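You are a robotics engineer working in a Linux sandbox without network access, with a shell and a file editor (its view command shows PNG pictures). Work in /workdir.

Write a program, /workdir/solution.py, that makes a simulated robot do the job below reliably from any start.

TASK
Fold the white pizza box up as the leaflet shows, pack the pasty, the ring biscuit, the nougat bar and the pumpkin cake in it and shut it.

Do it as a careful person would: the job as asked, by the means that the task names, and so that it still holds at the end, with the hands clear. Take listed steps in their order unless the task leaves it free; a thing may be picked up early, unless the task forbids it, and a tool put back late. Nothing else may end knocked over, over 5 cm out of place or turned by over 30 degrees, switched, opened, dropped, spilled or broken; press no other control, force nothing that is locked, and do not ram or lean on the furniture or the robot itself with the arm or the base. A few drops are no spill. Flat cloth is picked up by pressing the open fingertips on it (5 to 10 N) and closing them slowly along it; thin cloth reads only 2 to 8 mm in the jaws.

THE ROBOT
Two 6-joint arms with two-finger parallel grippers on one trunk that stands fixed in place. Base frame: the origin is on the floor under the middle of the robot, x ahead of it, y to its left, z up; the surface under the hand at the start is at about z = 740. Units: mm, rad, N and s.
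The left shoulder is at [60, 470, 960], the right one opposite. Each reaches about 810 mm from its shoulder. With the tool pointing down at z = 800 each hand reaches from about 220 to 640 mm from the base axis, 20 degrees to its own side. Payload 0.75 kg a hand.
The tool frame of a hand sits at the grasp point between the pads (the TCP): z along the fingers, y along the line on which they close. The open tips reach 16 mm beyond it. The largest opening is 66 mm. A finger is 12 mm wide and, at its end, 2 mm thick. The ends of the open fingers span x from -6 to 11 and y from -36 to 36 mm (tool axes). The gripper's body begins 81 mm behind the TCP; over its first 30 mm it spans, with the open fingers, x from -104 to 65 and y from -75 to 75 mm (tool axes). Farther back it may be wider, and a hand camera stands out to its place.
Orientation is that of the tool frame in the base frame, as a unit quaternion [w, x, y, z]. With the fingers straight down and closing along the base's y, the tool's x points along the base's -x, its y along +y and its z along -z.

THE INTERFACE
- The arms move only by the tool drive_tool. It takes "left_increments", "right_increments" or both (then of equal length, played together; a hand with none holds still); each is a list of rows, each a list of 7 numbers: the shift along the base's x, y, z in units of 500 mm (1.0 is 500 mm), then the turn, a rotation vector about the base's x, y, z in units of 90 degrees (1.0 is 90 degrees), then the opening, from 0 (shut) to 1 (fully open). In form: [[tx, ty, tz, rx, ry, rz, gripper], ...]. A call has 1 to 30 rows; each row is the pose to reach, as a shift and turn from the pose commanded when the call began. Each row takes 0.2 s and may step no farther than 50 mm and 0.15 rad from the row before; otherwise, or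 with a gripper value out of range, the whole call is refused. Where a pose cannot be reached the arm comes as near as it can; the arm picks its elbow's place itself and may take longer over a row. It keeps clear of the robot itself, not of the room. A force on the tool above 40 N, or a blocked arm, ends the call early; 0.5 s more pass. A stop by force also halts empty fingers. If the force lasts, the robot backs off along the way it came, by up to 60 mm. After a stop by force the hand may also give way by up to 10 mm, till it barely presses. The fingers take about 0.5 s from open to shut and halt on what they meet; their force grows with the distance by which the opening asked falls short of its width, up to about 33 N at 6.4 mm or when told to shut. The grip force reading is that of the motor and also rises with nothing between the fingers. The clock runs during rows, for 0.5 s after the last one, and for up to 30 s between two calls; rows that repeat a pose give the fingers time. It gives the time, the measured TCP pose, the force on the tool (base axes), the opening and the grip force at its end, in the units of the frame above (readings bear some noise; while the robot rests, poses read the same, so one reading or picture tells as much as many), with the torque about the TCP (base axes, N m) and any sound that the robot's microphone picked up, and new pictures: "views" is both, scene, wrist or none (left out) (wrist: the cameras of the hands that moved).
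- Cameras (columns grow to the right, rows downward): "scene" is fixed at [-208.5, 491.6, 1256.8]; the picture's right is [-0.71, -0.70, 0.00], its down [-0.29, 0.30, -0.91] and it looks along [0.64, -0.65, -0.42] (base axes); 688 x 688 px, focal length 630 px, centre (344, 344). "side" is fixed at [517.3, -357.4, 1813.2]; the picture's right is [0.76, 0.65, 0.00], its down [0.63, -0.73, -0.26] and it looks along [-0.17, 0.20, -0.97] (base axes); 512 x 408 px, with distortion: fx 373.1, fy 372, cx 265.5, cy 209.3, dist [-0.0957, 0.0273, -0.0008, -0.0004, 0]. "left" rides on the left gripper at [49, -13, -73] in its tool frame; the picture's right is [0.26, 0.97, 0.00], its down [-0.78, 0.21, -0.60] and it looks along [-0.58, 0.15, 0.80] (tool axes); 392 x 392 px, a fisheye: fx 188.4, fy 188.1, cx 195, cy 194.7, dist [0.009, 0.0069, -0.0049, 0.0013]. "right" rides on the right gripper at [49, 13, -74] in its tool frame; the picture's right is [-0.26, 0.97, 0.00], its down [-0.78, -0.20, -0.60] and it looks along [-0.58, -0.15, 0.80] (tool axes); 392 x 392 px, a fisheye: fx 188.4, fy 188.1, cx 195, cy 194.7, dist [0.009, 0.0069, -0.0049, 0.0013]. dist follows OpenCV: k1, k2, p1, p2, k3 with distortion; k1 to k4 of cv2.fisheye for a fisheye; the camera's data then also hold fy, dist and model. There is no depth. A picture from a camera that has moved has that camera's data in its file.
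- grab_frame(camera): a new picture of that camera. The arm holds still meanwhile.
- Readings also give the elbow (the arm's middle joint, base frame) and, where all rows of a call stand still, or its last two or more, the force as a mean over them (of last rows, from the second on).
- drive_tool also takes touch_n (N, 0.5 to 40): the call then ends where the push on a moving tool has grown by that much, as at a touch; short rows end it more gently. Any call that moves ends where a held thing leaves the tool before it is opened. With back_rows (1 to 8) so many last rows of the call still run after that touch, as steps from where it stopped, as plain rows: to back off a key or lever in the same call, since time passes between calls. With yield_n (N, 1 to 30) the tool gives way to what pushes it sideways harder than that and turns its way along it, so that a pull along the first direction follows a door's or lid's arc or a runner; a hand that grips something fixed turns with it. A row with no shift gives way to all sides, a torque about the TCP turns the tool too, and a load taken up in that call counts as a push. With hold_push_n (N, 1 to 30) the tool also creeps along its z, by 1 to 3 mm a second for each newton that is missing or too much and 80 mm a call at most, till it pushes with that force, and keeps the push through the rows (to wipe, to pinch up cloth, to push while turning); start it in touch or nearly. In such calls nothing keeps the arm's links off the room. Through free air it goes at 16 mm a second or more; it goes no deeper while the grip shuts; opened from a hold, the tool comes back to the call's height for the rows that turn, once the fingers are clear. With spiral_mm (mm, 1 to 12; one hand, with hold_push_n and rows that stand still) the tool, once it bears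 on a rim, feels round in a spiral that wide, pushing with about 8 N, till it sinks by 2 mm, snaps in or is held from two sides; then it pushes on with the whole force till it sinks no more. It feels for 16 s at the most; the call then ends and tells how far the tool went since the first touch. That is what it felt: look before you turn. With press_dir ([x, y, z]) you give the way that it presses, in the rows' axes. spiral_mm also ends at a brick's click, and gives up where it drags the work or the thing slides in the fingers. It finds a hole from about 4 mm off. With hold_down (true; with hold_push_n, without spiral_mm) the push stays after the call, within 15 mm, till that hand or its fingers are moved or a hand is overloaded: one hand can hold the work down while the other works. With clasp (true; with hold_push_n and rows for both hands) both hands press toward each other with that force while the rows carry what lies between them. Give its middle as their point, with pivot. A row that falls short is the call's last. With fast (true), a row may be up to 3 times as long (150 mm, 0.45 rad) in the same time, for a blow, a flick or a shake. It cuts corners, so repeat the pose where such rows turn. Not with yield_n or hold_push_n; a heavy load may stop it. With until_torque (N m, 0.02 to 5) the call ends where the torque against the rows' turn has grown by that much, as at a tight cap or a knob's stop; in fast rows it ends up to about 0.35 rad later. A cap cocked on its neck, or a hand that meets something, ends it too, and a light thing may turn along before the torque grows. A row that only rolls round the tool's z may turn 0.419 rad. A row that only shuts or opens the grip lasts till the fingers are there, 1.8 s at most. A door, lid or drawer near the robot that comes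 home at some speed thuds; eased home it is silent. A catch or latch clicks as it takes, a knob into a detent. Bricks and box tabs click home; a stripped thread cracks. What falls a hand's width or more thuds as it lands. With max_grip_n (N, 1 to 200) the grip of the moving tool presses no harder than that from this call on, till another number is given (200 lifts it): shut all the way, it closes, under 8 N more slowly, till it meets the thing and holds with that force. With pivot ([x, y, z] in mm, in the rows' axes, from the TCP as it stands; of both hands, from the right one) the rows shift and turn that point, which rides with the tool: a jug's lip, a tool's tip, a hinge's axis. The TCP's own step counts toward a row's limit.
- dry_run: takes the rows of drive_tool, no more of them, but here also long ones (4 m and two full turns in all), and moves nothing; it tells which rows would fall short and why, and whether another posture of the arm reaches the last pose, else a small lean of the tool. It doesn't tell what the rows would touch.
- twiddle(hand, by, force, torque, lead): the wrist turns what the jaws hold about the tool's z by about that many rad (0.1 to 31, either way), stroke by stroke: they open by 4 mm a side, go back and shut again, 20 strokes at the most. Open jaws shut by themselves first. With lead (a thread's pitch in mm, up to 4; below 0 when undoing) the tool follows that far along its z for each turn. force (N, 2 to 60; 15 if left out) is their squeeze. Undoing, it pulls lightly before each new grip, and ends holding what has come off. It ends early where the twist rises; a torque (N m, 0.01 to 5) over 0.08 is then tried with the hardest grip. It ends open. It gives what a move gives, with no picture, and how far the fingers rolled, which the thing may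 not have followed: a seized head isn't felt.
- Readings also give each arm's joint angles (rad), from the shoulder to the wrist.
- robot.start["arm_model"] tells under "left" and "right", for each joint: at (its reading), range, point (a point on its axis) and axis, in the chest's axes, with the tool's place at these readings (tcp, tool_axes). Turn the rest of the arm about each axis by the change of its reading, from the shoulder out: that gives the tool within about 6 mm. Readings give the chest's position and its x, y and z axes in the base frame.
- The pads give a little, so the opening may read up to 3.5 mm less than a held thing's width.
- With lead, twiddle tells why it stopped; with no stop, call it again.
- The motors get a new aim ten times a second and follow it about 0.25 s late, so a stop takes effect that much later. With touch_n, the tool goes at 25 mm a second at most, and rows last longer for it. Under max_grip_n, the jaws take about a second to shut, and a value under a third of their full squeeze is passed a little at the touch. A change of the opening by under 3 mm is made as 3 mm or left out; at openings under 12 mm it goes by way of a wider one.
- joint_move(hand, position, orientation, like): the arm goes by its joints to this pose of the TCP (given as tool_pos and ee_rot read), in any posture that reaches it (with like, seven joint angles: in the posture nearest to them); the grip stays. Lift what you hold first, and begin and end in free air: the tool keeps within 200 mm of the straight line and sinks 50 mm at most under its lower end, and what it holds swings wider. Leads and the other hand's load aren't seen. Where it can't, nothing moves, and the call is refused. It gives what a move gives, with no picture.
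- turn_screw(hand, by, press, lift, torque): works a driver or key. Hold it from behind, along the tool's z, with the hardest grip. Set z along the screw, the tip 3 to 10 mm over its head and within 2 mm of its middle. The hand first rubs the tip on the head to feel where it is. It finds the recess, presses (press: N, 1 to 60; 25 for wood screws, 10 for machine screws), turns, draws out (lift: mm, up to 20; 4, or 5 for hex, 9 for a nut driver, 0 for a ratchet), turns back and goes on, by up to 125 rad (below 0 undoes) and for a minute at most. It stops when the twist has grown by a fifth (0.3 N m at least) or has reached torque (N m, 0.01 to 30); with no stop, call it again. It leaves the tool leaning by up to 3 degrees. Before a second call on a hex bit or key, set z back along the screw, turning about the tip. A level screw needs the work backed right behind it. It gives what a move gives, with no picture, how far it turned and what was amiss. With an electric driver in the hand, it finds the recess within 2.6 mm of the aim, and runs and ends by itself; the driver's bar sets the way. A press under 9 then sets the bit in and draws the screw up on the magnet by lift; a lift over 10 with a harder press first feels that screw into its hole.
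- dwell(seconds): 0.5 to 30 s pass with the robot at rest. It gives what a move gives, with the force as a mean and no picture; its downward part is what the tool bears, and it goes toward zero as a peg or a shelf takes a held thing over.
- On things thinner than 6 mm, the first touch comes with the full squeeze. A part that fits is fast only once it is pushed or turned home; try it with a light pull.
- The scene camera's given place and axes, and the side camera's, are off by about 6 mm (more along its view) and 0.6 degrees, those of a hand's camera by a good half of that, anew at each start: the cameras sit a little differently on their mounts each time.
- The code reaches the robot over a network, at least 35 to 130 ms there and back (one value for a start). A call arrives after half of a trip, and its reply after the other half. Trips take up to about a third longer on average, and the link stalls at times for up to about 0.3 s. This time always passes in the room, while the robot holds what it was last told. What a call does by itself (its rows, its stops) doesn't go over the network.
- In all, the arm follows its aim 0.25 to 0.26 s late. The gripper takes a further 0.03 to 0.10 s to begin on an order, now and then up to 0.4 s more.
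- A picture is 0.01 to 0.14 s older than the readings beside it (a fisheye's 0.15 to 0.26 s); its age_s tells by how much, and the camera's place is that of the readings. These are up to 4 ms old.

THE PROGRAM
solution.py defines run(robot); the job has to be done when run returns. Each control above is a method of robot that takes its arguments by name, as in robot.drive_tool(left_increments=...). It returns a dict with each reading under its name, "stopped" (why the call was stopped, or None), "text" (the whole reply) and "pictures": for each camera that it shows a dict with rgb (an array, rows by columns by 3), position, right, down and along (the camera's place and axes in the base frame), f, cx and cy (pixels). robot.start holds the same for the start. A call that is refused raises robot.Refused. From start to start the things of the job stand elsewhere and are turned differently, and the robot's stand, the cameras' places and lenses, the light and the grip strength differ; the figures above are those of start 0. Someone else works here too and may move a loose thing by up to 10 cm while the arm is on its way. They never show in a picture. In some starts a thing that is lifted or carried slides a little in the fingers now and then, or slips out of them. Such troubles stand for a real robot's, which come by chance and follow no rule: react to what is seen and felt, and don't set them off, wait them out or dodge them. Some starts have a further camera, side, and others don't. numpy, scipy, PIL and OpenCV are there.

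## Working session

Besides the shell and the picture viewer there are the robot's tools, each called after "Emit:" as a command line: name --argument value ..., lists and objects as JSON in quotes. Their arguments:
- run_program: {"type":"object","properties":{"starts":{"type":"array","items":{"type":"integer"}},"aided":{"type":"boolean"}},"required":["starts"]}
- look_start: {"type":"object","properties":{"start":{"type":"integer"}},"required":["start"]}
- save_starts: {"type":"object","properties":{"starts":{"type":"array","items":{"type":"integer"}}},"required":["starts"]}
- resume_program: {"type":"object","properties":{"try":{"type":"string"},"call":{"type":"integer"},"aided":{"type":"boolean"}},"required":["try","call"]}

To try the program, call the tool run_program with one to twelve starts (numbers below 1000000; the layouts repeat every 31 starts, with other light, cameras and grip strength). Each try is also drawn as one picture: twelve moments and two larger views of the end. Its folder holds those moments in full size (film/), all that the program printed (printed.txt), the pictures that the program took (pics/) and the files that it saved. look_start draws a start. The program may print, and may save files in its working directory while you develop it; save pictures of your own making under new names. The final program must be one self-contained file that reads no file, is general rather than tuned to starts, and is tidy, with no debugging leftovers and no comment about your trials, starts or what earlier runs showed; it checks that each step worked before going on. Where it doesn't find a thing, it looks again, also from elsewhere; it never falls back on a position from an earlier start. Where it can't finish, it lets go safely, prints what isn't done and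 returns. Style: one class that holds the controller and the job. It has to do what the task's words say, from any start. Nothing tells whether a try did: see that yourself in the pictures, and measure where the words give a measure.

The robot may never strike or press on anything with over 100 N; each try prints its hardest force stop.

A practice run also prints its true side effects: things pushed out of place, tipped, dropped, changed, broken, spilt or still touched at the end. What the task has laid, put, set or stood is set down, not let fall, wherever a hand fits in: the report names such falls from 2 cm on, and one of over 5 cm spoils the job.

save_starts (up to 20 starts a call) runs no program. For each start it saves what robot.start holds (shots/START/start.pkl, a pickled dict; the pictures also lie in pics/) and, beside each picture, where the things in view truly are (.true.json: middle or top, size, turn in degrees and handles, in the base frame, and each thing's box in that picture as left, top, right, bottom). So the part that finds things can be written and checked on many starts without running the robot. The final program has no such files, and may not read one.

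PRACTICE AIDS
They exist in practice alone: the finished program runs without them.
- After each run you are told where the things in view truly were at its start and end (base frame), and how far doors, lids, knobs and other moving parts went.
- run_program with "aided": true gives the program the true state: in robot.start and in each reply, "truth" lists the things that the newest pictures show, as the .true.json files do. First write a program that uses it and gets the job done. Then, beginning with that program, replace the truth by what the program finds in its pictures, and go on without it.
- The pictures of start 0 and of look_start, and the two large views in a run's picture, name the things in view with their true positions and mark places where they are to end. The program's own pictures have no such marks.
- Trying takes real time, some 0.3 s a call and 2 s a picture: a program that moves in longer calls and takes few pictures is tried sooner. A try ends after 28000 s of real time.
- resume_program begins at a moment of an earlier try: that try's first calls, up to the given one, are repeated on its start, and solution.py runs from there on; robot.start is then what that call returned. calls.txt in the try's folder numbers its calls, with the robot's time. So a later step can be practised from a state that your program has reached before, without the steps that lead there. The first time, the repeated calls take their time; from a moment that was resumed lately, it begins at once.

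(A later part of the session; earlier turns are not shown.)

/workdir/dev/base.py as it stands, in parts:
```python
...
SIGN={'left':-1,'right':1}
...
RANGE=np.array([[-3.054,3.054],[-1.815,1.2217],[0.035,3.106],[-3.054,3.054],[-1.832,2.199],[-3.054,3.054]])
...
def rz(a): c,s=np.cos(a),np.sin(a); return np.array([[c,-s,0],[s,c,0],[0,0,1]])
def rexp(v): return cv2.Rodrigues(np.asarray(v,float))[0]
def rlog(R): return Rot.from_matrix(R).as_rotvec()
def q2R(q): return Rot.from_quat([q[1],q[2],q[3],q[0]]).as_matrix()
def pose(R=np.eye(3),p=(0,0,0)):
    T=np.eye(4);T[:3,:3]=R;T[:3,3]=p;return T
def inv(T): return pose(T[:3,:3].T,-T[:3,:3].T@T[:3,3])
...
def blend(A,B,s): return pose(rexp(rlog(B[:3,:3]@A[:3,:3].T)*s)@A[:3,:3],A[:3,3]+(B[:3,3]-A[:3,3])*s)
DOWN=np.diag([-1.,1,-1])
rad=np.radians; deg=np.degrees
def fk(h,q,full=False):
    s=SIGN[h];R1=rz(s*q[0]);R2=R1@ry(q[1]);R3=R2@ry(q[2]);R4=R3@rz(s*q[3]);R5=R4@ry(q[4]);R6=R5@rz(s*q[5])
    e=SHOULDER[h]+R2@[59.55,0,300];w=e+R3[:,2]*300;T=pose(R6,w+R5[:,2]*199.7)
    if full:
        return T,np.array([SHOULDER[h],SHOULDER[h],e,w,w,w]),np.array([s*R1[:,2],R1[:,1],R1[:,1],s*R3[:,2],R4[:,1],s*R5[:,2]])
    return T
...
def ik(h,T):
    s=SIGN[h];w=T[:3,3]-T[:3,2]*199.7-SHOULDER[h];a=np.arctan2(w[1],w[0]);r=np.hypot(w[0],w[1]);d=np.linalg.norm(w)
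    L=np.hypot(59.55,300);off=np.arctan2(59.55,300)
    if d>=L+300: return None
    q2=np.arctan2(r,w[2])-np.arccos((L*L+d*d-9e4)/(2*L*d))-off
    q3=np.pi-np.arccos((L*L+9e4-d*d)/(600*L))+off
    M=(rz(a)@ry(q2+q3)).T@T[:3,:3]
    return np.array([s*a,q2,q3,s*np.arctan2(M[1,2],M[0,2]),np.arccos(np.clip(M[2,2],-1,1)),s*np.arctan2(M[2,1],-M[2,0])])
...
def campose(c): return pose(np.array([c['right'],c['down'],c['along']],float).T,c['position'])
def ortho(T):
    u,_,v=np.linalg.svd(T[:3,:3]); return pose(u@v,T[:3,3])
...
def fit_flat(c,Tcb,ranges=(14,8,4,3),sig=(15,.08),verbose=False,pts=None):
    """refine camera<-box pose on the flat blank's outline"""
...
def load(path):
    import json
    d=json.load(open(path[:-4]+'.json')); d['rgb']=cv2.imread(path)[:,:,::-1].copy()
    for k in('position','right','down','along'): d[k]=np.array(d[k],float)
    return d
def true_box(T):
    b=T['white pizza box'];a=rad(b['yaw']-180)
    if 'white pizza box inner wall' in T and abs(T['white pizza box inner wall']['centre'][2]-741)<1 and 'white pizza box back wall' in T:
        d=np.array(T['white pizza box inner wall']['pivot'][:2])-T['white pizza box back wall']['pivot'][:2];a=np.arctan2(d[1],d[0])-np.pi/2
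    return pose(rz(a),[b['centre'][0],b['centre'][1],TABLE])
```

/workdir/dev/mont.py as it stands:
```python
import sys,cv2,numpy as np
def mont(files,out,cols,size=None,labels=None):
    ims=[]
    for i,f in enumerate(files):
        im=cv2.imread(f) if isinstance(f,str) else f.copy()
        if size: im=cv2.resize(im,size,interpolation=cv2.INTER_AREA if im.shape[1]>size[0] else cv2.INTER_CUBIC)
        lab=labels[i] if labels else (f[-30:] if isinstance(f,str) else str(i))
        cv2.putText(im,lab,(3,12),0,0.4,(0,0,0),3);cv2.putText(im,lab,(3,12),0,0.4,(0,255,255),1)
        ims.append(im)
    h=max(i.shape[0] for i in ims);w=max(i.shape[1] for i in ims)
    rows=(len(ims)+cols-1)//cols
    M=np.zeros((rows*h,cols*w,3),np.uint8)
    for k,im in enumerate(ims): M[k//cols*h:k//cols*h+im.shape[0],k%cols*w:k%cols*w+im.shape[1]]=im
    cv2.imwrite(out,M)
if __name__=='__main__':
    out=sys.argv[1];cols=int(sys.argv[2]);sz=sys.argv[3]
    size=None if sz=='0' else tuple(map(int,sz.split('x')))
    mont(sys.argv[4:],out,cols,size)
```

View /workdir/dev/m1.png

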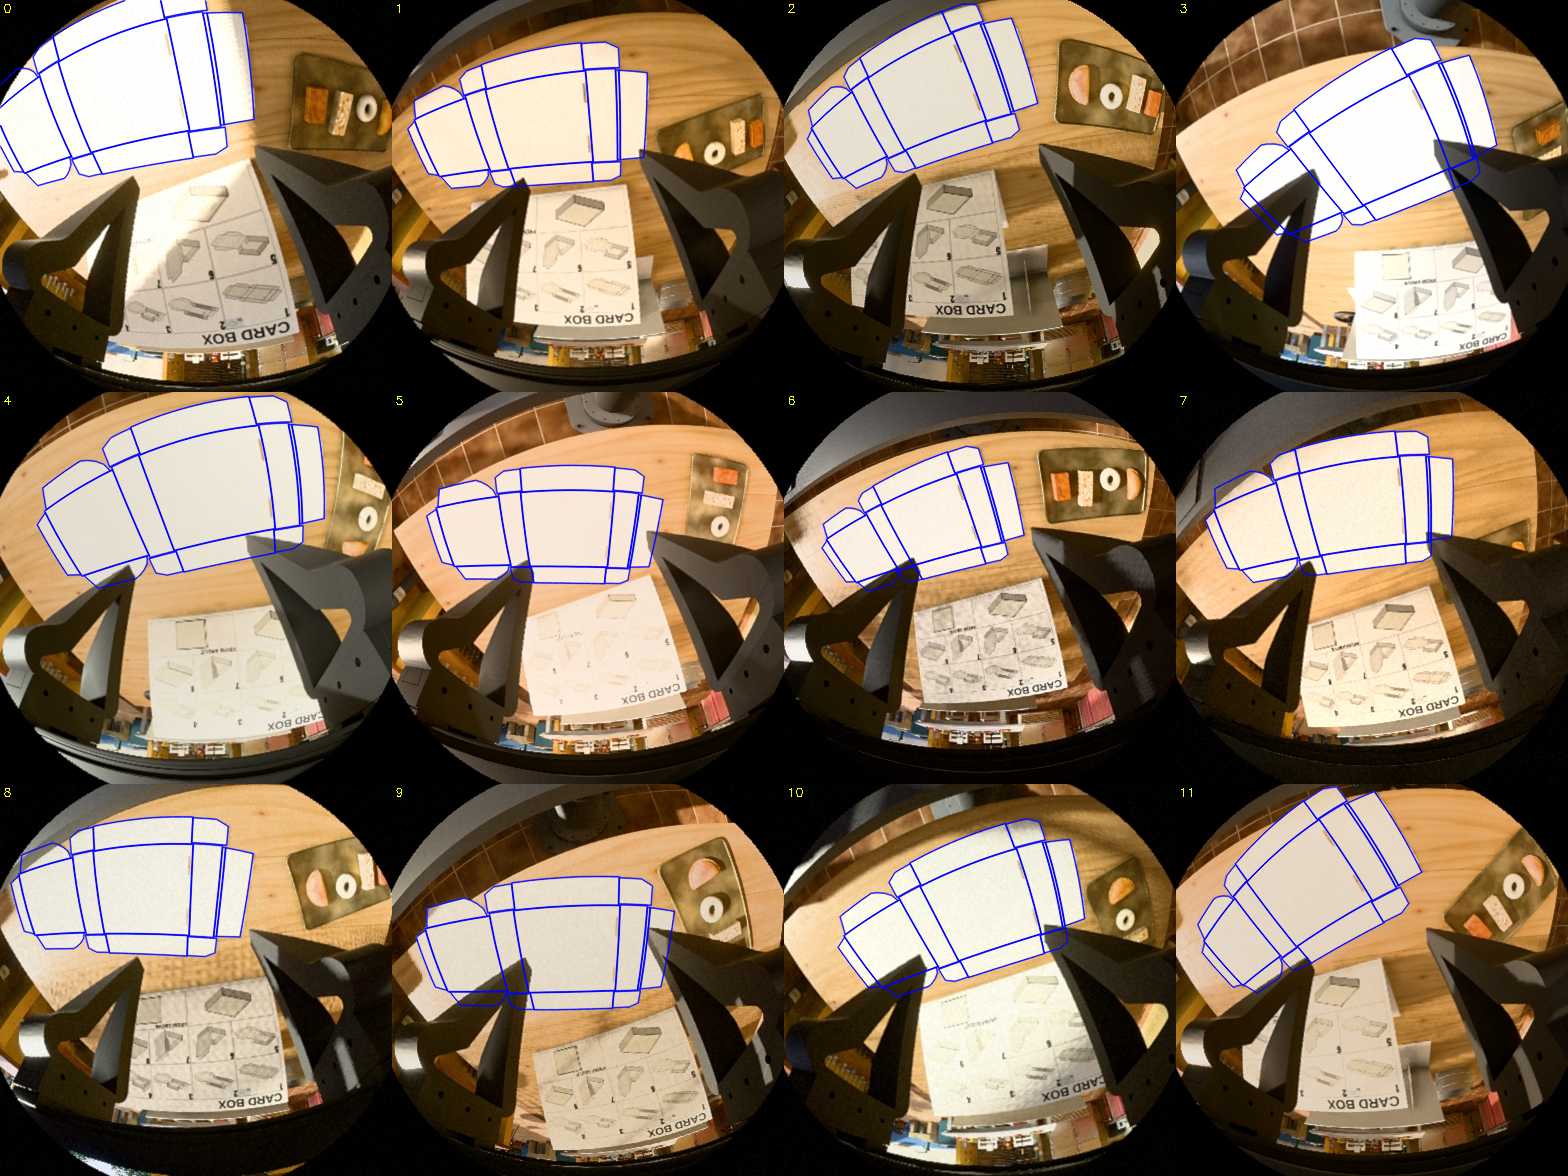

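```bash
cd /workdir; cat > dev/ctl.py <<'E'
from base import *
import pickle,time
class Ctl:
    def __init__(s,robot):
        s.robot=robot;s.r=dict(robot.start);s.truth={};s.log=[];s.note(robot.start)
        s.cmd={h:s.read(h) for h in SIGN};s.g={h:s.r[h+'_finger_gap'] for h in SIGN}
        if s.r['t']==0:
            for h in SIGN: s.cmd[h]=pose(DOWN,s.cmd[h][:3,3])
    def note(s,r):
        s.r.update(r)
        for t in r.get('truth',[]): s.truth[t['name']]=t
    def read(s,h): return pose(q2R(s.r[h+'_ee_rot']),s.r[h+'_tool_pos'])
    def q(s,h): return np.delete(s.r[h+'_joint angles'],2)
    def rows(s,h,Ts,gs):
        C=s.cmd[h];return [list((T[:3,3]-C[:3,3])/500)+list(rlog(T[:3,:3]@C[:3,:3].T)/(np.pi/2))+[float(np.clip(g/66,0,1))] for T,g in zip(Ts,gs)]
    def play(s,h,Ts,gs=None,**k):
        gs=[s.g[h]]*len(Ts) if gs is None else gs
        for i in range(0,len(Ts),30):
            r=s.robot.drive_tool(**{h+'_increments':s.rows(h,Ts[i:i+30],gs[i:i+30])},**k);s.note(r)
            s.cmd[h]=Ts[i:i+30][-1];s.g[h]=gs[i:i+30][-1]
            if r['stopped']: print('STOP',r['stopped']);break
        s.log.append(dict(kind='move',h=h,cmd=s.cmd[h],path=Ts,read=s.read(h),q=s.q(h),r={a:b for a,b in r.items() if a not in('pictures','text')}))
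        return r
    def line(s,h,T,g=None,step=30,astep=.12,hold=0,**k):
        C=s.cmd[h];n=int(max(np.linalg.norm(T[:3,3]-C[:3,3])/step,np.linalg.norm(rlog(T[:3,:3]@C[:3,:3].T))/astep))+1
        g=s.g[h] if g is None else g
        return s.play(h,[blend(C,T,i/n) for i in range(1,n+1)]+[T]*hold,[g]*(n+hold),**k)
    def pic(s,cam,tag=''):
        r=s.robot.grab_frame(camera=cam);s.note(r);c=r['pictures'][cam]
        s.log.append(dict(kind='pic',cam=cam,c=c,tag=tag,read={h:s.read(h) for h in SIGN},q={h:s.q(h) for h in SIGN},cmd=dict(s.cmd),gap={h:s.r[h+'_finger_gap'] for h in SIGN},truth=dict(s.truth),force={h:s.r[h+'_force'] for h in SIGN}))
        return c
    def angles(s): return {n[16:]:t['now'] for n,t in s.truth.items() if 'now' in t}
    def save(s): pickle.dump(s.log,open('log.pkl','wb'))
E
cat > solution.py <<'E'
import sys; sys.path.insert(0,'/workdir/dev')
from ctl import *
def run(robot):
    c=Ctl(robot);B=true_box(c.truth);rng=np.random.default_rng(0);h='right'
    for g in (66,50,33,15,0): 
        c.line(h,B@pose(rz(rad(90))@DOWN,[0,-60,70]),g,hold=2);c.pic(h,'gap')
    c.g[h]=66
    for i in range(36):
        yaw=[90,45,0,-45,-90,-135,-90,0,90][i//4]+rng.uniform(-15,15)
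        R=rexp(np.r_[rad(rng.uniform(-25,25,2)),0])@rz(rad(yaw))@DOWN
        T=B@pose(R,[rng.uniform(-80,50),rng.uniform(-200,120),rng.uniform(50,140)])
        q=ik(h,T)
        if q is None or (q<RANGE[:,0]+.1).any() or (q>RANGE[:,1]-.1).any(): print('skip',q);continue
        c.line(h,T,hold=1);c.pic(h,'pose')
        print(i,'q',q,'err mrad',(c.q(h)-q)*1000,c.r[h+'_force'])
    c.line(h,B@pose(DOWN,[0,0,120]),hold=1)
    T0=c.cmd[h];q0=ik(h,T0)
    for j in range(6):
        out=[]
        for d in (.06,.01,-.01,-.01,-.01,-.01,-.01,-.01,-.01,.01,.01,.01,.01,.01,.01):
            q0[j]+=d;c.play(h,[fk(h,q0)]);out.append((c.q(h)-q0)[j]*1000)
        print('joint',j,np.array(out))
    c.save()
E
```

```text
(no output)
```

Emit:
run_program --starts '[1,4]' --aided true

```text
start 1: the program ran to its end; ended at 159 s after 169 calls; force stops 0; side effects: bake box is still touched; picture: runs/004_start1/film.png
truly, at the start (base frame, mm): white pizza box middle [369.0, -197.0, 741.0], turned 172.0 degrees; pasty middle [497.0, 80.0, 754.0], turned -160.0 degrees; white pizza box inside top [369.0, -199.0, 742.0], turned 172.0 degrees; ring biscuit middle [487.0, 157.0, 753.0], turned -164.0 degrees; nougat bar middle [452.0, 218.0, 753.0], turned -167.0 degrees; pumpkin cake middle [446.0, 276.0, 754.0], turned -162.0 degrees; white pizza box front wall middle [385.0, -77.0, 741.0], turned to -0.0 degrees (shut 90.0, open 0.0); white pizza box wall top middle [389.0, -49.0, 741.0], turned to -0.0 degrees (shut 90.0, open 0.0); white pizza box right front ear middle [270.0, -61.0, 741.0], turned to -0.0 degrees (shut 90.0, open 0.0); white pizza box inner wall middle [393.0, -22.0, 741.0], turned to 0.0 degrees (shut 90.0, open 0.0);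 baking sheet middle [470.0, 175.0, 744.0], turned -164.0 degrees; white pizza box right side middle [253.0, -181.0, 741.0], turned to 0.0 degrees (shut 90.0, open 0.0); white pizza box left front ear middle [501.0, -92.0, 741.0], turned to -0.0 degrees (shut 90.0, open 0.0); white pizza box left side middle [484.0, -213.0, 741.0], turned to 0.0 degrees (shut 90.0, open 0.0); white pizza box back wall middle [352.0, -317.0, 741.0], turned to -0.0 degrees (shut 90.0, open 0.0); white pizza box right back ear middle [237.0, -301.0, 741.0], turned to 0.0 degrees (shut 90.0, open 0.0)
truly, at the end (base frame, mm): white pizza box middle [362.0, -186.0, 741.0], turned 171.0 degrees; pasty middle [497.0, 80.0, 754.0], turned -160.0 degrees; white pizza box inside top [362.0, -187.0, 742.0], turned 171.0 degrees; ring biscuit middle [487.0, 158.0, 753.0], turned -164.0 degrees; nougat bar middle [452.0, 218.0, 753.0], turned -167.0 degrees; pumpkin cake middle [446.0, 277.0, 754.0], turned -162.0 degrees; white pizza box back wall middle [344.0, -305.0, 741.0], turned to 0.0 degrees (shut 90.0, open 0.0); white pizza box right side middle [247.0, -168.0, 741.0], turned to 0.0 degrees (shut 90.0, open 0.0); white pizza box right back ear middle [229.0, -287.0, 741.0], turned to 0.0 degrees (shut 90.0, open 0.0); white pizza box left side middle [477.0, -204.0, 741.0], turned to 0.0 degrees (shut 90.0, open 0.0); white pizza box left back ear middle [459.0, -322.0, 741.0], turned to 0.0 degrees (shut 90.0, open 0.0); white pizza box front wall middle [380.0, -66.0, 741.0], turned to 0.0 degrees (shut 90.0, open 0.0); white pizza box lid middle [326.0, -420.0, 741.0], turned to -0.0 degrees (shut 90.0, open 0.0); white pizza box wall top middle [385.0, -38.0, 741.0], turned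 to 0.0 degrees (shut 90.0, open 0.0); white pizza box right front ear middle [266.0, -47.0, 741.0], turned to 0.0 degrees (shut 90.0, open 0.0); white pizza box right lid wing middle [219.0, -408.0, 741.0], turned to 0.1 degrees (shut 90.0, open 0.0)
truly, parts that move: white pizza box front wall turns from 90 (shut) to 0 (open) degrees: -0 at the start, -0 to -0 on the way, 0 at the end; white pizza box wall top turns from 90 (shut) to 0 (open) degrees: -0 at the start, -0 to -0 on the way, 0 at the end; white pizza box right front ear turns from 90 (shut) to 0 (open) degrees: -0 at the start, -0 to -0 on the way, 0 at the end; white pizza box inner wall turns from 90 (shut) to 0 (open) degrees: 0 at the start, 0 to 0 on the way, 0 at the end; white pizza box right side turns from 90 (shut) to 0 (open) degrees: 0 at the start, 0 to 0 on the way, 0 at the end; white pizza box left front ear turns from 90 (shut) to 0 (open) degrees: -0 at the start, -0 to -0 on the way, 0 at the end; white pizza box left side turns from 90 (shut) to 0 (open) degrees: 0 at the start, 0 to 0 on the way, 0 at the end; white pizza box back wall turns from 90 (shut) to 0 (open) degrees: -0 at the start, -0 to -0 on the way, 0 at the end
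21] err mrad [  3.77 -14.14   7.35 -12.26  13.28  16.78] [-4.2, -3.8, 1.0]
20 q [0.41 0.45 1.89 0.17 1.19 2.89] err mrad [ 7.57 14.99 -6.66 -7.64 21.51  7.91] [3.2, 1.4, -3.3]
21 q [ 0.99  0.35  1.95 -0.48  0.98 -2.7 ] err mrad [-406.99   40.91  -16.42  495.88  106.09 5758.29] [4.2, 2.4, -1.2]
22 q [ 0.92  0.4   1.78 -0.18  0.83 -2.92] err mrad [-362.17   64.26  -15.28  530.12  272.28 5736.03] [-4.2, -2.0, 0.3]
skip [ 0.84  0.68  1.44 -0.03  1.15  3.1 ]
24 q [0.54 0.06 2.33 0.13 0.22 2.17] err mrad [-276.74  215.69 -333.3    90.91  709.13 -195.34] [4.2, 1.7, -2.4]
skip [ 0.7   0.11  2.26 -0.57  0.69  3.08]
26 q [0.72 0.41 1.91 0.03 1.28 2.18] err mrad [-195.01  281.75 -191.62  -63.76  419.41   -9.19] [-4.0, -1.8, 1.6]
27 q [0.27 0.09 2.26 0.6  0.95 1.59] err mrad [-153.76  365.72 -360.14 -297.12  542.58  117.35] [5.4, 1.1, -1.4]
28 q [ 0.49  0.34  2.05 -0.12  0.64  0.52] err mrad [  61.18  107.84   75.47 -794.44  130.41  874.21] [2.3, 1.8, -2.3]
29 q [0.67 0.61 1.39 0.34 1.07 0.45] err mrad [  65.31  -30.82   97.15 -566.96   44.09  469.46] [-4.6, -4.6, -0.4]
30 q [ 0.92  0.56  1.71 -0.47  0.97  1.16] err mrad [  31.86  140.03   37.43 -392.3   273.29  444.76] [-0.3, 1.1, 1.5]
31 q [ 0.23  0.13  2.3   0.55  0.72 -0.01] err mrad [  90.92   25.02    2.35 -823.5   -43.5   875.7 ] [3.9, 1.9, -1.4]
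32 q [ 0.35  0.35  1.92 -0.12  1.42 -1.05] err mrad [-242.7  -269.96  383.4   -81.03 -618.02  -53.01] [-0.3, 0.2, -3.7]
33 q [ 0.91  0.34  2.05 -0.17  0.61 -0.65] err mrad [ -121.88   -98.35   521.78 -2442.    -250.83  2452.41] [-0.6, -1.8, 3.3]
34 q [ 0.61  0.3   1.96  0.37  1.16 -1.06] err mrad [   66.73  -169.13   591.12 -2645.31 -1118.02  2551.37] [-1.4, 2.1, -2.5]
35 q [ 0.51  0.09  2.42 -0.71  0.48 -0.14] err mrad [  -51.01   614.84   287.67 -1952.59   950.85  1934.54] [-3.2, 1.0, 8.2]
joint 0 [158.38 159.38 167.38 165.38 166.38 166.38 167.38 168.38 164.38 158.38 157.38 159.38 158.38 160.38 158.38]
joint 1 [407.75 408.75 420.75 430.75 440.75 448.75 444.75 438.75 438.75 428.75 418.75 408.75 399.75 405.75 406.75]
joint 2 [-305.35 -303.35 -294.35 -295.35 -294.35 -294.35 -293.35 -300.35 -302.35 -307.35 -310.35 -308.35 -306.35 -300.35 -307.35]
joint 3 [-610. -599. -587. -582. -576. -582. -579. -581. -585. -596. -601. -601. -607. -609. -613.]
joint 4 [478.01 477.01 489.01 497.01 496.01 505.01 511.01 518.01 526.01 514.01 504.01 494.01 488.01 479.01 475.01]
joint 5 [234.49 231.49 237.49 247.49 249.49 257.49 260.49 270.49 278.49 268.49 258.49 252.49 245.49 246.49 239.49]

start 4: the program ran to its end; ended at 173 s after 171 calls; force stops 0; side effects: none; picture: runs/004_start4/film.png
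truly, at the start (base frame, mm): white pizza box middle [424.0, -236.0, 741.0], turned -174.0 degrees; pasty middle [559.0, 68.0, 754.0], turned -92.0 degrees; white pizza box inside top [424.0, -237.0, 742.0], turned -174.0 degrees; ring biscuit middle [484.0, 88.0, 753.0], turned -96.0 degrees; nougat bar middle [414.0, 77.0, 753.0], turned -99.0 degrees; pumpkin cake middle [358.0, 94.0, 754.0], turned -94.0 degrees; white pizza box back wall middle [437.0, -356.0, 741.0], turned to -0.0 degrees (shut 90.0, open 0.0); white pizza box right side middle [308.0, -248.0, 741.0], turned to 0.0 degrees (shut 90.0, open 0.0); white pizza box left side middle [540.0, -224.0, 741.0], turned to 0.0 degrees (shut 90.0, open 0.0); white pizza box front wall middle [412.0, -115.0, 741.0], turned to -0.0 degrees (shut 90.0, open 0.0); white pizza box right back ear middle [321.0, -368.0, 741.0], turned to 0.0 degrees (shut 90.0, open 0.0); white pizza box left back ear middle [553.0, -343.0, 741.0], turned to 0.0 degrees (shut 90.0, open 0.0); white pizza box wall top middle [409.0, -87.0, 741.0], turned to -0.0 degrees (shut 90.0, open 0.0); white pizza box right front ear middle [296.0, -126.0, 741.0], turned to -0.0 degrees (shut 90.0, open 0.0); white pizza box left front ear middle [527.0, -102.0, 741.0], turned to -0.0 degrees (shut 90.0, open 0.0); white pizza box inner wall middle [406.0, -60.0, 741.0], turned to 0.0 degrees (shut 90.0, open 0.0)
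truly, at the end (base frame, mm): white pizza box middle [424.0, -236.0, 741.0], turned -174.0 degrees; pasty middle [559.0, 68.0, 754.0], turned -92.0 degrees; white pizza box inside top [424.0, -237.0, 742.0], turned -174.0 degrees; ring biscuit middle [484.0, 88.0, 753.0], turned -96.0 degrees; nougat bar middle [414.0, 77.0, 753.0], turned -99.0 degrees; pumpkin cake middle [358.0, 94.0, 754.0], turned -94.0 degrees; white pizza box right side middle [308.0, -248.0, 741.0], turned to 0.0 degrees (shut 90.0, open 0.0); white pizza box front wall middle [412.0, -115.0, 741.0], turned to -0.0 degrees (shut 90.0, open 0.0); white pizza box right front ear middle [296.0, -126.0, 741.0], turned to -0.0 degrees (shut 90.0, open 0.0); white pizza box back wall middle [437.0, -356.0, 741.0], turned to -0.0 degrees (shut 90.0, open 0.0); white pizza box right back ear middle [321.0, -368.0, 741.0], turned to 0.0 degrees (shut 90.0, open 0.0); white pizza box wall top middle [409.0, -87.0, 741.0], turned to -0.0 degrees (shut 90.0, open 0.0); white pizza box left side middle [540.0, -224.0, 741.0], turned to 0.0 degrees (shut 90.0, open 0.0); white pizza box inner wall middle [406.0, -60.0, 741.0], turned to 0.0 degrees (shut 90.0, open 0.0); white pizza box left front ear middle [527.0, -102.0, 741.0], turned to -0.0 degrees (shut 90.0, open 0.0); white pizza box left back ear middle [553.0, -343.0, 741.0], turned to 0.0 degrees (shut 90.0, open 0.0)
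truly, parts that move: white pizza box back wall turns from 90 (shut) to 0 (open) degrees: -0 at the start, -0 to -0 on the way, -0 at the end; white pizza box right side turns from 90 (shut) to 0 (open) degrees: 0 at the start, 0 to 0 on the way, 0 at the end; white pizza box left side turns from 90 (shut) to 0 (open) degrees: 0 at the start, 0 to 0 on the way, 0 at the end; white pizza box front wall turns from 90 (shut) to 0 (open) degrees: -0 at the start, -0 to -0 on the way, -0 at the end; white pizza box right back ear turns from 90 (shut) to 0 (open) degrees: 0 at the start, 0 to 0 on the way, 0 at the end; white pizza box left back ear turns from 90 (shut) to 0 (open) degrees: 0 at the start, 0 to 0 on the way, 0 at the end; white pizza box wall top turns from 90 (shut) to 0 (open) degrees: -0 at the start, -0 to -0 on the way, -0 at the end; white pizza box right front ear turns from 90 (shut) to 0 (open) degrees: -0 at the start, -0 to -0 on the way, -0 at the end
 0.42 1.99 0.33 0.75 2.08] err mrad [  0.35 -16.22   5.37 -22.68  15.8   15.35] [-3.5, -3.2, 0.4]
19 q [0.7  0.65 1.57 0.23 1.24 1.92] err mrad [  2.26 -11.08   4.96 -10.73  14.91  12.98] [-3.9, -3.4, 0.4]
20 q [0.3  0.62 1.57 0.02 1.36 2.63] err mrad [ 7.27 16.72  1.89 -5.21 14.93 -2.24] [-2.6, -0.3, -0.2]
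skip [ 0.79  0.3   2.03 -0.57  0.79 -3.04]
22 q [ 0.76  0.37  1.83 -0.1   0.77  2.91] err mrad [  1.98  31.22 -16.75  -9.08  37.34   8.78] [4.1, 3.3, -1.9]
23 q [ 0.74  0.67  1.46 -0.07  1.12  2.79] err mrad [ 5.71 -4.47  0.09 -7.81 22.96  6.  ] [-4.8, -3.4, -0.2]
24 q [0.28 0.22 2.1  0.67 0.44 1.24] err mrad [  8.03  16.6   -8.86 -58.15  15.39  60.69] [5.1, 2.1, -2.1]
25 q [ 0.42  0.2   2.12 -0.44  0.55  2.5 ] err mrad [ 4.32  6.16 -7.73  5.51 30.09 -3.24] [-0.5, -0.4, -1.0]
26 q [ 0.55  0.46  1.81 -0.16  1.3   1.86] err mrad [  1.7  -13.74   8.43  -7.93  13.09   1.9 ] [-4.7, -2.8, 1.3]
27 q [0.11 0.33 1.89 0.44 1.21 1.37] err mrad [  7.42  18.15 -10.   -13.93   9.07  16.92] [5.5, 0.8, -2.1]
28 q [ 0.33  0.48  1.8  -0.03  0.73  0.05] err mrad [ -0.56 -13.81  -5.36   6.56  18.78  -1.43] [1.1, -0.2, 2.1]
29 q [0.58 0.69 1.24 0.33 1.23 0.17] err mrad [ -1.6  -10.75  10.92  -0.76   4.16  -0.67] [-6.3, -4.2, -0.2]
30 q [ 0.78  0.53  1.77 -0.52  0.81  0.85] err mrad [ -2.96  21.96   0.75  11.69   9.61 -15.31] [4.4, 4.3, -2.8]
31 q [ 0.07  0.37  1.91  0.43  0.98 -0.24] err mrad [ 1.92  0.91 15.72  2.4   5.79  1.65] [-1.6, 0.2, -1.0]
32 q [ 0.24  0.55  1.56 -0.28  1.51 -1.35] err mrad [ -5.03   2.35 -15.1   12.77  24.9   -8.26] [3.0, 1.0, 1.7]
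33 q [ 0.68  0.33  2.07 -0.04  0.57 -1.21] err mrad [ -5.79  16.81 -11.31  16.79  34.23 -24.29] [3.5, 3.6, -2.2]
34 q [ 0.44  0.4   1.78  0.22  1.32 -1.37] err mrad [-5.1  -8.72 -1.62  4.17 23.27 -6.77] [-5.5, -2.3, 1.7]
35 q [ 0.23  0.25  2.18 -0.4   0.38 -0.92] err mrad [ -2.72  13.12 -16.61  67.77  37.58 -72.3 ] [3.7, 1.4, -2.0]
joint 0 [-4.34 -4.34  0.66  1.66  1.66  2.66  0.66  1.66  0.66 -0.34 -3.34 -4.34 -4.34 -5.34 -4.34]
joint 1 [-17.18 -15.18  -5.18   4.82  14.82  24.82  26.82  29.82  23.82  13.82   3.82  -6.18 -16.18 -14.18 -17.18]
joint 2 [-1.32 -3.32  8.68  9.68 14.68 10.68 13.68 11.68 10.68  0.68 -2.32  0.68  2.68 -0.32 -1.32]
joint 3 [-4. -2.  1.  4.  5.  5.  6.  6.  5. -5. -6. -6. -5. -6. -4.]
joint 4 [ 2.91  4.91 14.91 16.91 17.91 18.91 11.91 10.91  8.91  5.91  7.91 -0.09 -1.09 -1.09 -2.09]
joint 5 [ -5.06  -9.06   1.94  -0.06   0.94   3.94  -1.06   2.94  -1.06  -9.06  -8.06  -8.06  -9.06  -2.06 -10.06]
```

```bash
cd /workdir; ls -la --time-style=full-iso runs/*/solution.py runs/*/film.png;  cat runs/004*/printed.txt; tail -6 runs/005*/printed.txt
```

```text
-rw-r--r-- 1 agent agent  857527 1970-01-01 00:00:00.000000000 +0000 runs/003_start1/film.png
-rw-r--r-- 1 agent agent    1953 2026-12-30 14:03:12.801694014 +0000 runs/003_start1/solution.py
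-rw-r--r-- 1 agent agent 1165236 1970-01-01 00:00:00.000000000 +0000 runs/004_start1/film.png
-rw-r--r-- 1 agent agent    1078 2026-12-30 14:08:04.711891394 +0000 runs/004_start1/solution.py
-rw-r--r-- 1 agent agent 1131778 1970-01-01 00:00:00.000000000 +0000 runs/004_start4/film.png
-rw-r--r-- 1 agent agent    1078 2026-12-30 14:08:04.556602823 +0000 runs/004_start4/solution.py
0 q [ 1.16  0.4   1.73 -0.49  1.15 -0.11] err mrad [-10.89 -15.73   5.67  17.3   11.77 -31.24] [-2.9, -4.7, 1.1]
1 q [ 0.67  0.62  1.6   0.23  0.81 -0.97] err mrad [-5.37 -7.33  2.44  0.08 24.42 -6.32] [-4.3, -3.1, 1.1]
2 q [ 0.94  0.78  1.19 -0.02  1.63 -0.68] err mrad [ -8.84 -12.5   10.81  11.04  14.67 -10.49] [-3.5, -6.0, -0.5]
3 q [ 1.08  0.28  2.03 -0.57  0.84  0.13] err mrad [ -9.23   9.65  -6.85  26.99  23.83 -35.59] [2.2, 4.5, -1.6]
4 q [ 0.58  0.77  1.16  0.2   1.61 -0.16] err mrad [  0.32 -14.16  14.19   2.05   6.14  -5.89] [-5.8, -4.1, 0.0]
5 q [ 0.8   0.36  2.   -0.48  0.72  0.41] err mrad [ -5.92  13.66  -6.84  27.45  23.05 -38.28] [3.3, 3.6, -1.9]
6 q [ 0.51  0.42  1.96  0.62  0.97 -0.54] err mrad [ -4.8  -17.48   7.92  -4.65  21.38   6.92] [-3.8, -0.8, 1.4]
7 q [ 0.5   0.24  2.04 -0.22  0.89 -0.06] err mrad [ -7.14  14.91 -17.49  18.26  32.62 -24.75] [4.3, 1.6, -1.6]
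8 q [0.76 0.56 1.75 0.52 0.83 0.75] err mrad [ -1.08 -25.85  15.96  -7.82  12.53   8.82] [-1.3, -1.9, 1.8]
9 q [ 0.58  0.42  1.99 -0.33  0.92  1.02] err mrad [ -1.74   2.74   2.15  15.18  12.95 -24.19] [2.4, 2.9, -2.1]
10 q [ 0.79  0.18  2.18 -0.6   0.87  1.38] err mrad [ -2.08   3.46  -6.89  23.4   19.2  -30.71] [3.1, 1.5, -2.9]
11 q [0.79 0.05 2.25 0.3  0.48 0.84] err mrad [  3.01   0.88  -3.95 -23.62  22.21  26.05] [1.1, 1.6, -2.3]
12 q [0.63 0.14 2.09 0.46 0.68 1.25] err mrad [  5.46 -21.34   2.45 -23.41  16.17  18.5 ] [-4.0, -2.3, -1.1]
13 q [0.63 0.37 1.78 0.14 1.19 1.25] err mrad [ -4.95 -21.98  13.9   -0.52   5.82   3.09] [-4.8, -3.3, -0.1]
14 q [0.17 0.25 2.01 0.29 1.03 0.96] err mrad [  2.78  14.75 -13.14  -8.82  21.87   7.26] [4.7, 0.9, -1.0]
15 q [ 0.87  0.39  1.8  -0.34  0.4   1.84] err mrad [ -2.6  -13.65   8.41  15.8   19.38 -18.13] [-2.8, -4.3, 1.0]
16 q [0.34 0.5  1.86 0.63 1.01 1.83] err mrad [  9.67 -25.66   2.07 -21.     3.54  20.59] [0.3, 1.0, 0.6]
17 q [0.56 0.02 2.3  0.35 0.46 1.82] err mrad [ -4.19  -0.33 -10.54 -25.86  32.95  29.47] [2.9, 2.6, -0.7]
18 q [0.82 0.4  2.02 0.34 0.63 2.5 ] err mrad [  5.11 -18.07   4.36 -33.28  19.73  32.12] [-2.1, -2.7, 0.0]
19 q [0.82 0.64 1.58 0.34 1.16 2.21] err mrad [  3.77 -14.14   7.35 -12.26  13.28  16.78] [-4.2, -3.8, 1.0]
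20 q [0.41 0.45 1.89 0.17 1.19 2.89] err mrad [ 7.57 14.99 -6.66 -7.64 21.51  7.91] [3.2, 1.4, -3.3]
21 q [ 0.99  0.35  1.95 -0.48  0.98 -2.7 ] err mrad [-406.99   40.91  -16.42  495.88  106.09 5758.29] [4.2, 2.4, -1.2]
22 q [ 0.92  0.4   1.78 -0.18  0.83 -2.92] err mrad [-362.17   64.26  -15.28  530.12  272.28 5736.03] [-4.2, -2.0, 0.3]
skip [ 0.84  0.68  1.44 -0.03  1.15  3.1 ]
24 q [0.54 0.06 2.33 0.13 0.22 2.17] err mrad [-276.74  215.69 -333.3    90.91  709.13 -195.34] [4.2, 1.7, -2.4]
skip [ 0.7   0.11  2.26 -0.57  0.69  3.08]
26 q [0.72 0.41 1.91 0.03 1.28 2.18] err mrad [-195.01  281.75 -191.62  -63.76  419.41   -9.19] [-4.0, -1.8, 1.6]
27 q [0.27 0.09 2.26 0.6  0.95 1.59] err mrad [-153.76  365.72 -360.14 -297.12  542.58  117.35] [5.4, 1.1, -1.4]
28 q [ 0.49  0.34  2.05 -0.12  0.64  0.52] err mrad [  61.18  107.84   75.47 -794.44  130.41  874.21] [2.3, 1.8, -2.3]
29 q [0.67 0.61 1.39 0.34 1.07 0.45] err mrad [  65.31  -30.82   97.15 -566.96   44.09  469.46] [-4.6, -4.6, -0.4]
30 q [ 0.92  0.56  1.71 -0.47  0.97  1.16] err mrad [  31.86  140.03   37.43 -392.3   273.29  444.76] [-0.3, 1.1, 1.5]
31 q [ 0.23  0.13  2.3   0.55  0.72 -0.01] err mrad [  90.92   25.02    2.35 -823.5   -43.5   875.7 ] [3.9, 1.9, -1.4]
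32 q [ 0.35  0.35  1.92 -0.12  1.42 -1.05] err mrad [-242.7  -269.96  383.4   -81.03 -618.02  -53.01] [-0.3, 0.2, -3.7]
33 q [ 0.91  0.34  2.05 -0.17  0.61 -0.65] err mrad [ -121.88   -98.35   521.78 -2442.    -250.83  2452.41] [-0.6, -1.8, 3.3]
34 q [ 0.61  0.3   1.96  0.37  1.16 -1.06] err mrad [   66.73  -169.13   591.12 -2645.31 -1118.02  2551.37] [-1.4, 2.1, -2.5]
35 q [ 0.51  0.09  2.42 -0.71  0.48 -0.14] err mrad [  -51.01   614.84   287.67 -1952.59   950.85  1934.54] [-3.2, 1.0, 8.2]
joint 0 [158.38 159.38 167.38 165.38 166.38 166.38 167.38 168.38 164.38 158.38 157.38 159.38 158.38 160.38 158.38]
joint 1 [407.75 408.75 420.75 430.75 440.75 448.75 444.75 438.75 438.75 428.75 418.75 408.75 399.75 405.75 406.75]
joint 2 [-305.35 -303.35 -294.35 -295.35 -294.35 -294.35 -293.35 -300.35 -302.35 -307.35 -310.35 -308.35 -306.35 -300.35 -307.35]
joint 3 [-610. -599. -587. -582. -576. -582. -579. -581. -585. -596. -601. -601. -607. -609. -613.]
joint 4 [478.01 477.01 489.01 497.01 496.01 505.01 511.01 518.01 526.01 514.01 504.01 494.01 488.01 479.01 475.01]
joint 5 [234.49 231.49 237.49 247.49 249.49 257.49 260.49 270.49 278.49 268.49 258.49 252.49 245.49 246.49 239.49]
0 q [ 1.01  0.26  1.96 -0.57  0.91 -0.38] err mrad [-10.66  21.59   0.25  27.48  12.79 -34.78] [-0.3, -0.6, -3.2]
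1 q [ 0.56  0.69  1.47  0.24  0.94 -1.3 ] err mrad [-0.75 -3.49  0.1   6.89 24.58 -3.  ] [-3.8, -1.9, 1.1]
2 q [ 0.86  0.7   1.33 -0.15  1.54 -0.96] err mrad [-10.63  -4.23  -6.15  13.3   22.06 -11.85] [-4.6, -5.3, -0.3]
3 q [ 0.85  0.2   2.16 -0.6   0.61 -0.26] err mrad [ -7.13  14.09 -14.38  42.1   23.73 -54.72] [2.9, 3.6, -1.4]
4 q [ 0.53  0.92  0.87  0.09  1.79 -0.42] err mrad [-2.79 -2.59  2.68  7.6   8.02 -2.75] [-8.7, -4.6, 0.0]
5 q [ 0.6   0.39  1.95 -0.42  0.61 -0.06] err mrad [ -6.81  21.53  -9.98  30.53  19.73 -37.53] [4.6, 3.6, -2.2]
6 q [ 0.36  0.55  1.71  0.45  1.21 -0.75] err mrad [-3.3  -9.63  6.86  1.1  15.65  5.31] [-4.1, -1.8, 0.5]
7 q [ 0.34  0.39  1.79 -0.2   0.91 -0.48] err mrad [ -4.16  27.08 -10.6   19.65  20.28 -24.85] [5.3, 2.0, -2.1]
8 q [0.62 0.59 1.69 0.46 0.99 0.46] err mrad [  0.56 -14.57   0.72 -10.07  13.41   4.63] [0.5, -0.3, 1.7]
9 q [ 0.41  0.53  1.8  -0.39  0.91  0.65] err mrad [  0.55  19.62  -0.39  12.67  11.05 -18.28] [5.5, 2.3, -2.7]
10 q [ 0.53  0.23  2.1  -0.64  0.68  0.95] err mrad [ -9.21  15.24  -6.18  29.2   11.97 -37.82] [4.7, 3.3, -2.5]
11 q [0.49 0.11 2.16 0.51 0.67 0.17] err mrad [  3.55  16.01  -9.94 -16.7    8.14  20.63] [5.0, 2.0, -2.5]
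12 q [0.42 0.26 1.92 0.49 0.9  0.83] err mrad [  3.58 -12.57   3.43 -15.18  13.55  11.68] [-2.3, -1.7, 0.7]
13 q [0.49 0.46 1.62 0.06 1.28 0.92] err mrad [ -0.78 -14.82  11.26   0.1    3.24   1.02] [-5.4, -2.5, 0.3]
14 q [0.08 0.52 1.55 0.21 1.27 0.73] err mrad [  4.06 -12.68   8.62  -9.07   3.94   6.91] [-5.6, -0.2, -1.4]
15 q [0.7  0.38 1.81 0.25 0.38 0.96] err mrad [ -1.54  -6.01   8.53 -12.95  11.49  14.98] [-2.6, -2.2, 1.6]
16 q [0.25 0.69 1.49 0.47 1.29 1.69] err mrad [  5.9  -13.65   8.19 -15.38   5.26  12.57] [-6.2, -0.5, 1.1]
17 q [0.3  0.17 2.08 0.53 0.68 1.23] err mrad [  2.8   15.81  -8.89 -31.61  15.27  32.78] [5.3, 2.4, -2.4]
18 q [0.62 0.42 1.99 0.33 0.75 2.08] err mrad [  0.35 -16.22   5.37 -22.68  15.8   15.35] [-3.5, -3.2, 0.4]
19 q [0.7  0.65 1.57 0.23 1.24 1.92] err mrad [  2.26 -11.08   4.96 -10.73  14.91  12.98] [-3.9, -3.4, 0.4]
20 q [0.3  0.62 1.57 0.02 1.36 2.63] err mrad [ 7.27 16.72  1.89 -5.21 14.93 -2.24] [-2.6, -0.3, -0.2]
skip [ 0.79  0.3   2.03 -0.57  0.79 -3.04]
22 q [ 0.76  0.37  1.83 -0.1   0.77  2.91] err mrad [  1.98  31.22 -16.75  -9.08  37.34   8.78] [4.1, 3.3, -1.9]
23 q [ 0.74  0.67  1.46 -0.07  1.12  2.79] err mrad [ 5.71 -4.47  0.09 -7.81 22.96  6.  ] [-4.8, -3.4, -0.2]
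24 q [0.28 0.22 2.1  0.67 0.44 1.24] err mrad [  8.03  16.6   -8.86 -58.15  15.39  60.69] [5.1, 2.1, -2.1]
25 q [ 0.42  0.2   2.12 -0.44  0.55  2.5 ] err mrad [ 4.32  6.16 -7.73  5.51 30.09 -3.24] [-0.5, -0.4, -1.0]
26 q [ 0.55  0.46  1.81 -0.16  1.3   1.86] err mrad [  1.7  -13.74   8.43  -7.93  13.09   1.9 ] [-4.7, -2.8, 1.3]
27 q [0.11 0.33 1.89 0.44 1.21 1.37] err mrad [  7.42  18.15 -10.   -13.93   9.07  16.92] [5.5, 0.8, -2.1]
28 q [ 0.33  0.48  1.8  -0.03  0.73  0.05] err mrad [ -0.56 -13.81  -5.36   6.56  18.78  -1.43] [1.1, -0.2, 2.1]
29 q [0.58 0.69 1.24 0.33 1.23 0.17] err mrad [ -1.6  -10.75  10.92  -0.76   4.16  -0.67] [-6.3, -4.2, -0.2]
30 q [ 0.78  0.53  1.77 -0.52  0.81  0.85] err mrad [ -2.96  21.96   0.75  11.69   9.61 -15.31] [4.4, 4.3, -2.8]
31 q [ 0.07  0.37  1.91  0.43  0.98 -0.24] err mrad [ 1.92  0.91 15.72  2.4   5.79  1.65] [-1.6, 0.2, -1.0]
32 q [ 0.24  0.55  1.56 -0.28  1.51 -1.35] err mrad [ -5.03   2.35 -15.1   12.77  24.9   -8.26] [3.0, 1.0, 1.7]
33 q [ 0.68  0.33  2.07 -0.04  0.57 -1.21] err mrad [ -5.79  16.81 -11.31  16.79  34.23 -24.29] [3.5, 3.6, -2.2]
34 q [ 0.44  0.4   1.78  0.22  1.32 -1.37] err mrad [-5.1  -8.72 -1.62  4.17 23.27 -6.77] [-5.5, -2.3, 1.7]
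35 q [ 0.23  0.25  2.18 -0.4   0.38 -0.92] err mrad [ -2.72  13.12 -16.61  67.77  37.58 -72.3 ] [3.7, 1.4, -2.0]
joint 0 [-4.34 -4.34  0.66  1.66  1.66  2.66  0.66  1.66  0.66 -0.34 -3.34 -4.34 -4.34 -5.34 -4.34]
joint 1 [-17.18 -15.18  -5.18   4.82  14.82  24.82  26.82  29.82  23.82  13.82   3.82  -6.18 -16.18 -14.18 -17.18]
joint 2 [-1.32 -3.32  8.68  9.68 14.68 10.68 13.68 11.68 10.68  0.68 -2.32  0.68  2.68 -0.32 -1.32]
joint 3 [-4. -2.  1.  4.  5.  5.  6.  6.  5. -5. -6. -6. -5. -6. -4.]
joint 4 [ 2.91  4.91 14.91 16.91 17.91 18.91 11.91 10.91  8.91  5.91  7.91 -0.09 -1.09 -1.09 -2.09]
joint 5 [ -5.06  -9.06   1.94  -0.06   0.94   3.94  -1.06   2.94  -1.06  -9.06  -8.06  -8.06  -9.06  -2.06 -10.06]tail: cannot open 'runs/005*/printed.txt' for reading: No such file or directory
```

```bash
cd /workdir; cat > dev/t2.py <<'E'
import sys; sys.path.insert(0,'dev')
from base import *
from mont import mont
import pickle
h='right'
for run,nmax in(('004_start4',99),('004_start1',26)):
    L=[l for l in pickle.load(open(f'runs/{run}/log.pkl','rb')) if l['kind']=='pic'][:nmax]
    B=true_box(L[0]['truth']);D=[];E=np.eye(4)
    for l in L:
        c=l['c'];C=ortho(campose(c));Tr=l['read'][h];M=inv(Tr)@C
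        F,n,e=fit_flat(c,inv(Tr@E@M)@B,(26,18,12,8,4,3),sig=(10,.06))
        if n>80 and e<.4:
            Tt=B@inv(F)@inv(M)
            qc=ik(h,l['cmd'][h]);q=ik(h,Tr)
            D.append((q,Tt,qc,n,e,M,Tr))
    pickle.dump(D,open(f'dev/id_{run}.pkl','wb'))
    print(run,len(D),len(L))
    def G(q):
        T,P,A=fk(h,q,True);w=P[3];e=P[2]
        ms=[(.8,(P[0]+e)/2,1),(.9,(e+w)/2,2),(1.1,w+T[:3,2]*80-T[:3,0]*10,5)]
        return np.array([sum(m*np.cross(p-P[j],[0,0,-9.81e-3])@A[j] for m,p,k in ms if k>=j) for j in range(6)])
    def model(x,d,lev):
        q=d[0];dq=x[:6].copy()
        g=G(q)
        if lev>0: dq=dq+x[18:24]*g
        if lev>1: dq=dq+x[24:30]*np.tanh((d[2]-q)/.004)
        if lev>2: dq=dq+x[30:36]*np.tanh(g/.05)
        return pose(rexp(x[9:12]),x[6:9])@fk(h,q+dq)@pose(rexp(x[15:18]),x[12:15])
    for lev in range(4):
        def res(x):
            o=[]
            for d in D:
                T=model(x,d,lev);o+=[T[:3,3]-d[1][:3,3],rlog(T[:3,:3]@d[1][:3,:3].T)*200]
            return np.r_[np.ravel(o),x[:6]/.05,x[6:9]/3,x[9:12]/.005,x[12:15]/4,x[15:18]/.01,x[18:]/.05]
        s=least_squares(res,np.zeros(36),loss='soft_l1');r=s.fun[:6*len(D)].reshape(-1,6);x=s.x
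        print(lev,'rms',r.std(0),'\n  off',x[:6]*1e3,'base',x[6:9],x[9:12]*1e3,'tool',x[12:15],x[15:18]*1e3,'\n  grav',x[18:24]*1e3,'dir',x[24:30]*1e3,'lash',x[30:]*1e3)
    print('raw',np.array([np.r_[d[1][:3,3]-d[6][:3,3],deg(rlog(d[1][:3,:3]@d[6][:3,:3].T))] for d in D[::4]]))
    if run[-1]=='4': mont([l['c']['rgb'][:,:,::-1] for l in L[:5]],'dev/m1.png',3,(588,588))
E
python3 dev/t2.py
```

```text
004_start4 34 40
0 rms [10.95  5.92  4.49  1.42 13.57  1.12] 
  off [ 12.83   0.64   1.32 -41.3  -13.63 -64.55] base [-0.21 -0.09 -3.04] [-2.75 -3.77 -0.17] tool [-1.12  3.74 -0.06] [-5.68  0.47 -1.61] 
  grav [0. 0. 0. 0. 0. 0.] dir [0. 0. 0. 0. 0. 0.] lash [0. 0. 0. 0. 0. 0.]
1 rms [10.95  5.87  4.48  1.43 13.57  1.11] 
  off [ 12.56  -3.71   7.14 -40.91 -12.57 -64.42] base [ 0.09  0.11 -3.15] [-2.6  -4.    0.25] tool [-1.15  3.74  0.26] [-5.7   0.33 -1.61] 
  grav [ 0.    0.38 -1.42  7.33  2.47  1.9 ] dir [0. 0. 0. 0. 0. 0.] lash [0. 0. 0. 0. 0. 0.]
2 rms [10.93  5.85  4.49  1.43 13.56  1.12] 
  off [ 12.88  -4.04   6.97 -41.16 -11.17 -64.33] base [-0.11  0.08 -3.19] [-2.51 -3.94 -0.02] tool [-1.25  3.77  0.18] [-5.75  0.59 -1.61] 
  grav [-0.    0.51 -1.68  6.69  2.16  2.52] dir [-0.77 -0.42 -0.1  -0.55  1.19 -0.82] lash [0. 0. 0. 0. 0. 0.]
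3 rms [10.94  5.85  4.49  1.43 13.55  1.13] 
  off [ 12.93  -2.11   3.66 -41.17 -11.34 -64.14] base [-0.09  0.17 -3.13] [-2.42 -3.92  0.02] tool [-1.23  3.77  0.19] [-5.75  0.55 -1.6 ] 
  grav [ 0.    0.53 -1.72 -2.19  1.94  2.43] dir [-0.67 -0.42 -0.12 -0.47  1.07 -0.65] lash [ 0.   -2.11  3.66  1.72  0.09 -0.07]
raw [[-4.7   1.96 -1.11 -1.58 -1.24  6.05]
 [-4.92  7.22 -1.3  -2.09 -0.9   5.82]
 [-2.8   6.33 -1.7  -1.65 -0.83  6.64]
 [-1.03  7.63  0.43 -0.87 -0.29  6.63]
 [ 0.97  3.03 -2.42 -1.25 -1.82  5.51]
 [ 0.96  0.02 -2.93 -0.63 -2.9   5.86]
 [ 2.84  5.1   2.62 -2.6  -1.28  6.  ]
 [ 9.85  4.65 -9.38 -2.16 -2.11  5.18]
 [-4.75 -0.31 -2.01 -0.28 -1.47  5.54]]
004_start1 24 26
0 rms [ 7.1   1.97  5.5   2.98 12.29  0.64] 
  off [ 12.17   9.56   3.42 -39.4  -19.34 -25.97] base [ 4.15 -1.51 -0.32] [-2.87 -7.47  3.86] tool [2.89 3.67 0.34] [-1.1  -2.35 -0.92] 
  grav [0. 0. 0. 0. 0. 0.] dir [0. 0. 0. 0. 0. 0.] lash [0. 0. 0. 0. 0. 0.]
1 rms [ 7.09  1.9   5.48  2.98 12.28  0.67] 
  off [ 12.42   7.82   6.95 -38.72 -18.09 -25.78] base [ 4.51 -1.47  0.55] [-2.56 -7.81  4.07] tool [2.73 3.65 1.3 ] [-0.56 -2.53 -0.91] 
  grav [-0.    0.24 -1.14  6.   12.6   7.89] dir [0. 0. 0. 0. 0. 0.] lash [0. 0. 0. 0. 0. 0.]
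2 rms [ 7.1   1.92  5.44  2.97 12.28  0.64] 
  off [ 12.78   9.07   6.69 -38.68 -15.77 -25.71] base [ 4.66 -1.65  0.86] [-2.63 -7.91  4.1 ] tool [2.78 3.63 1.27] [-0.34 -2.01 -0.91] 
  grav [ 0.    0.14 -0.97  2.86 11.39  8.41] dir [-0.31  0.49  0.41 -0.75  3.84  0.38] lash [0. 0. 0. 0. 0. 0.]
3 rms [ 7.08  1.89  5.44  3.   12.3   0.62] 
  off [ 12.82   4.55   3.35 -38.96 -15.35 -25.7 ] base [ 4.8  -1.71  0.87] [-2.67 -8.03  4.15] tool [2.78 3.64 1.31] [-0.39 -1.99 -0.91] 
  grav [ 0.    0.14 -0.95  9.68 11.41 -1.69] dir [-0.3   0.46  0.43 -0.61  4.27  0.43] lash [ 0.    4.55  3.35 -1.41  0.03  1.05]
raw [[-3.5  -0.79 -1.62 -1.21 -1.62  3.98]
 [-3.71 -0.7  -1.83 -1.2  -1.69  3.97]
 [-3.54  1.51 -3.   -1.14 -1.89  2.92]
 [-3.8   3.42 -3.74 -1.36 -2.57  3.6 ]
 [-0.07  5.8  -1.17 -1.81 -2.44  3.58]
 [ 1.76  1.65 -5.51 -1.65 -1.98  3.55]]
```

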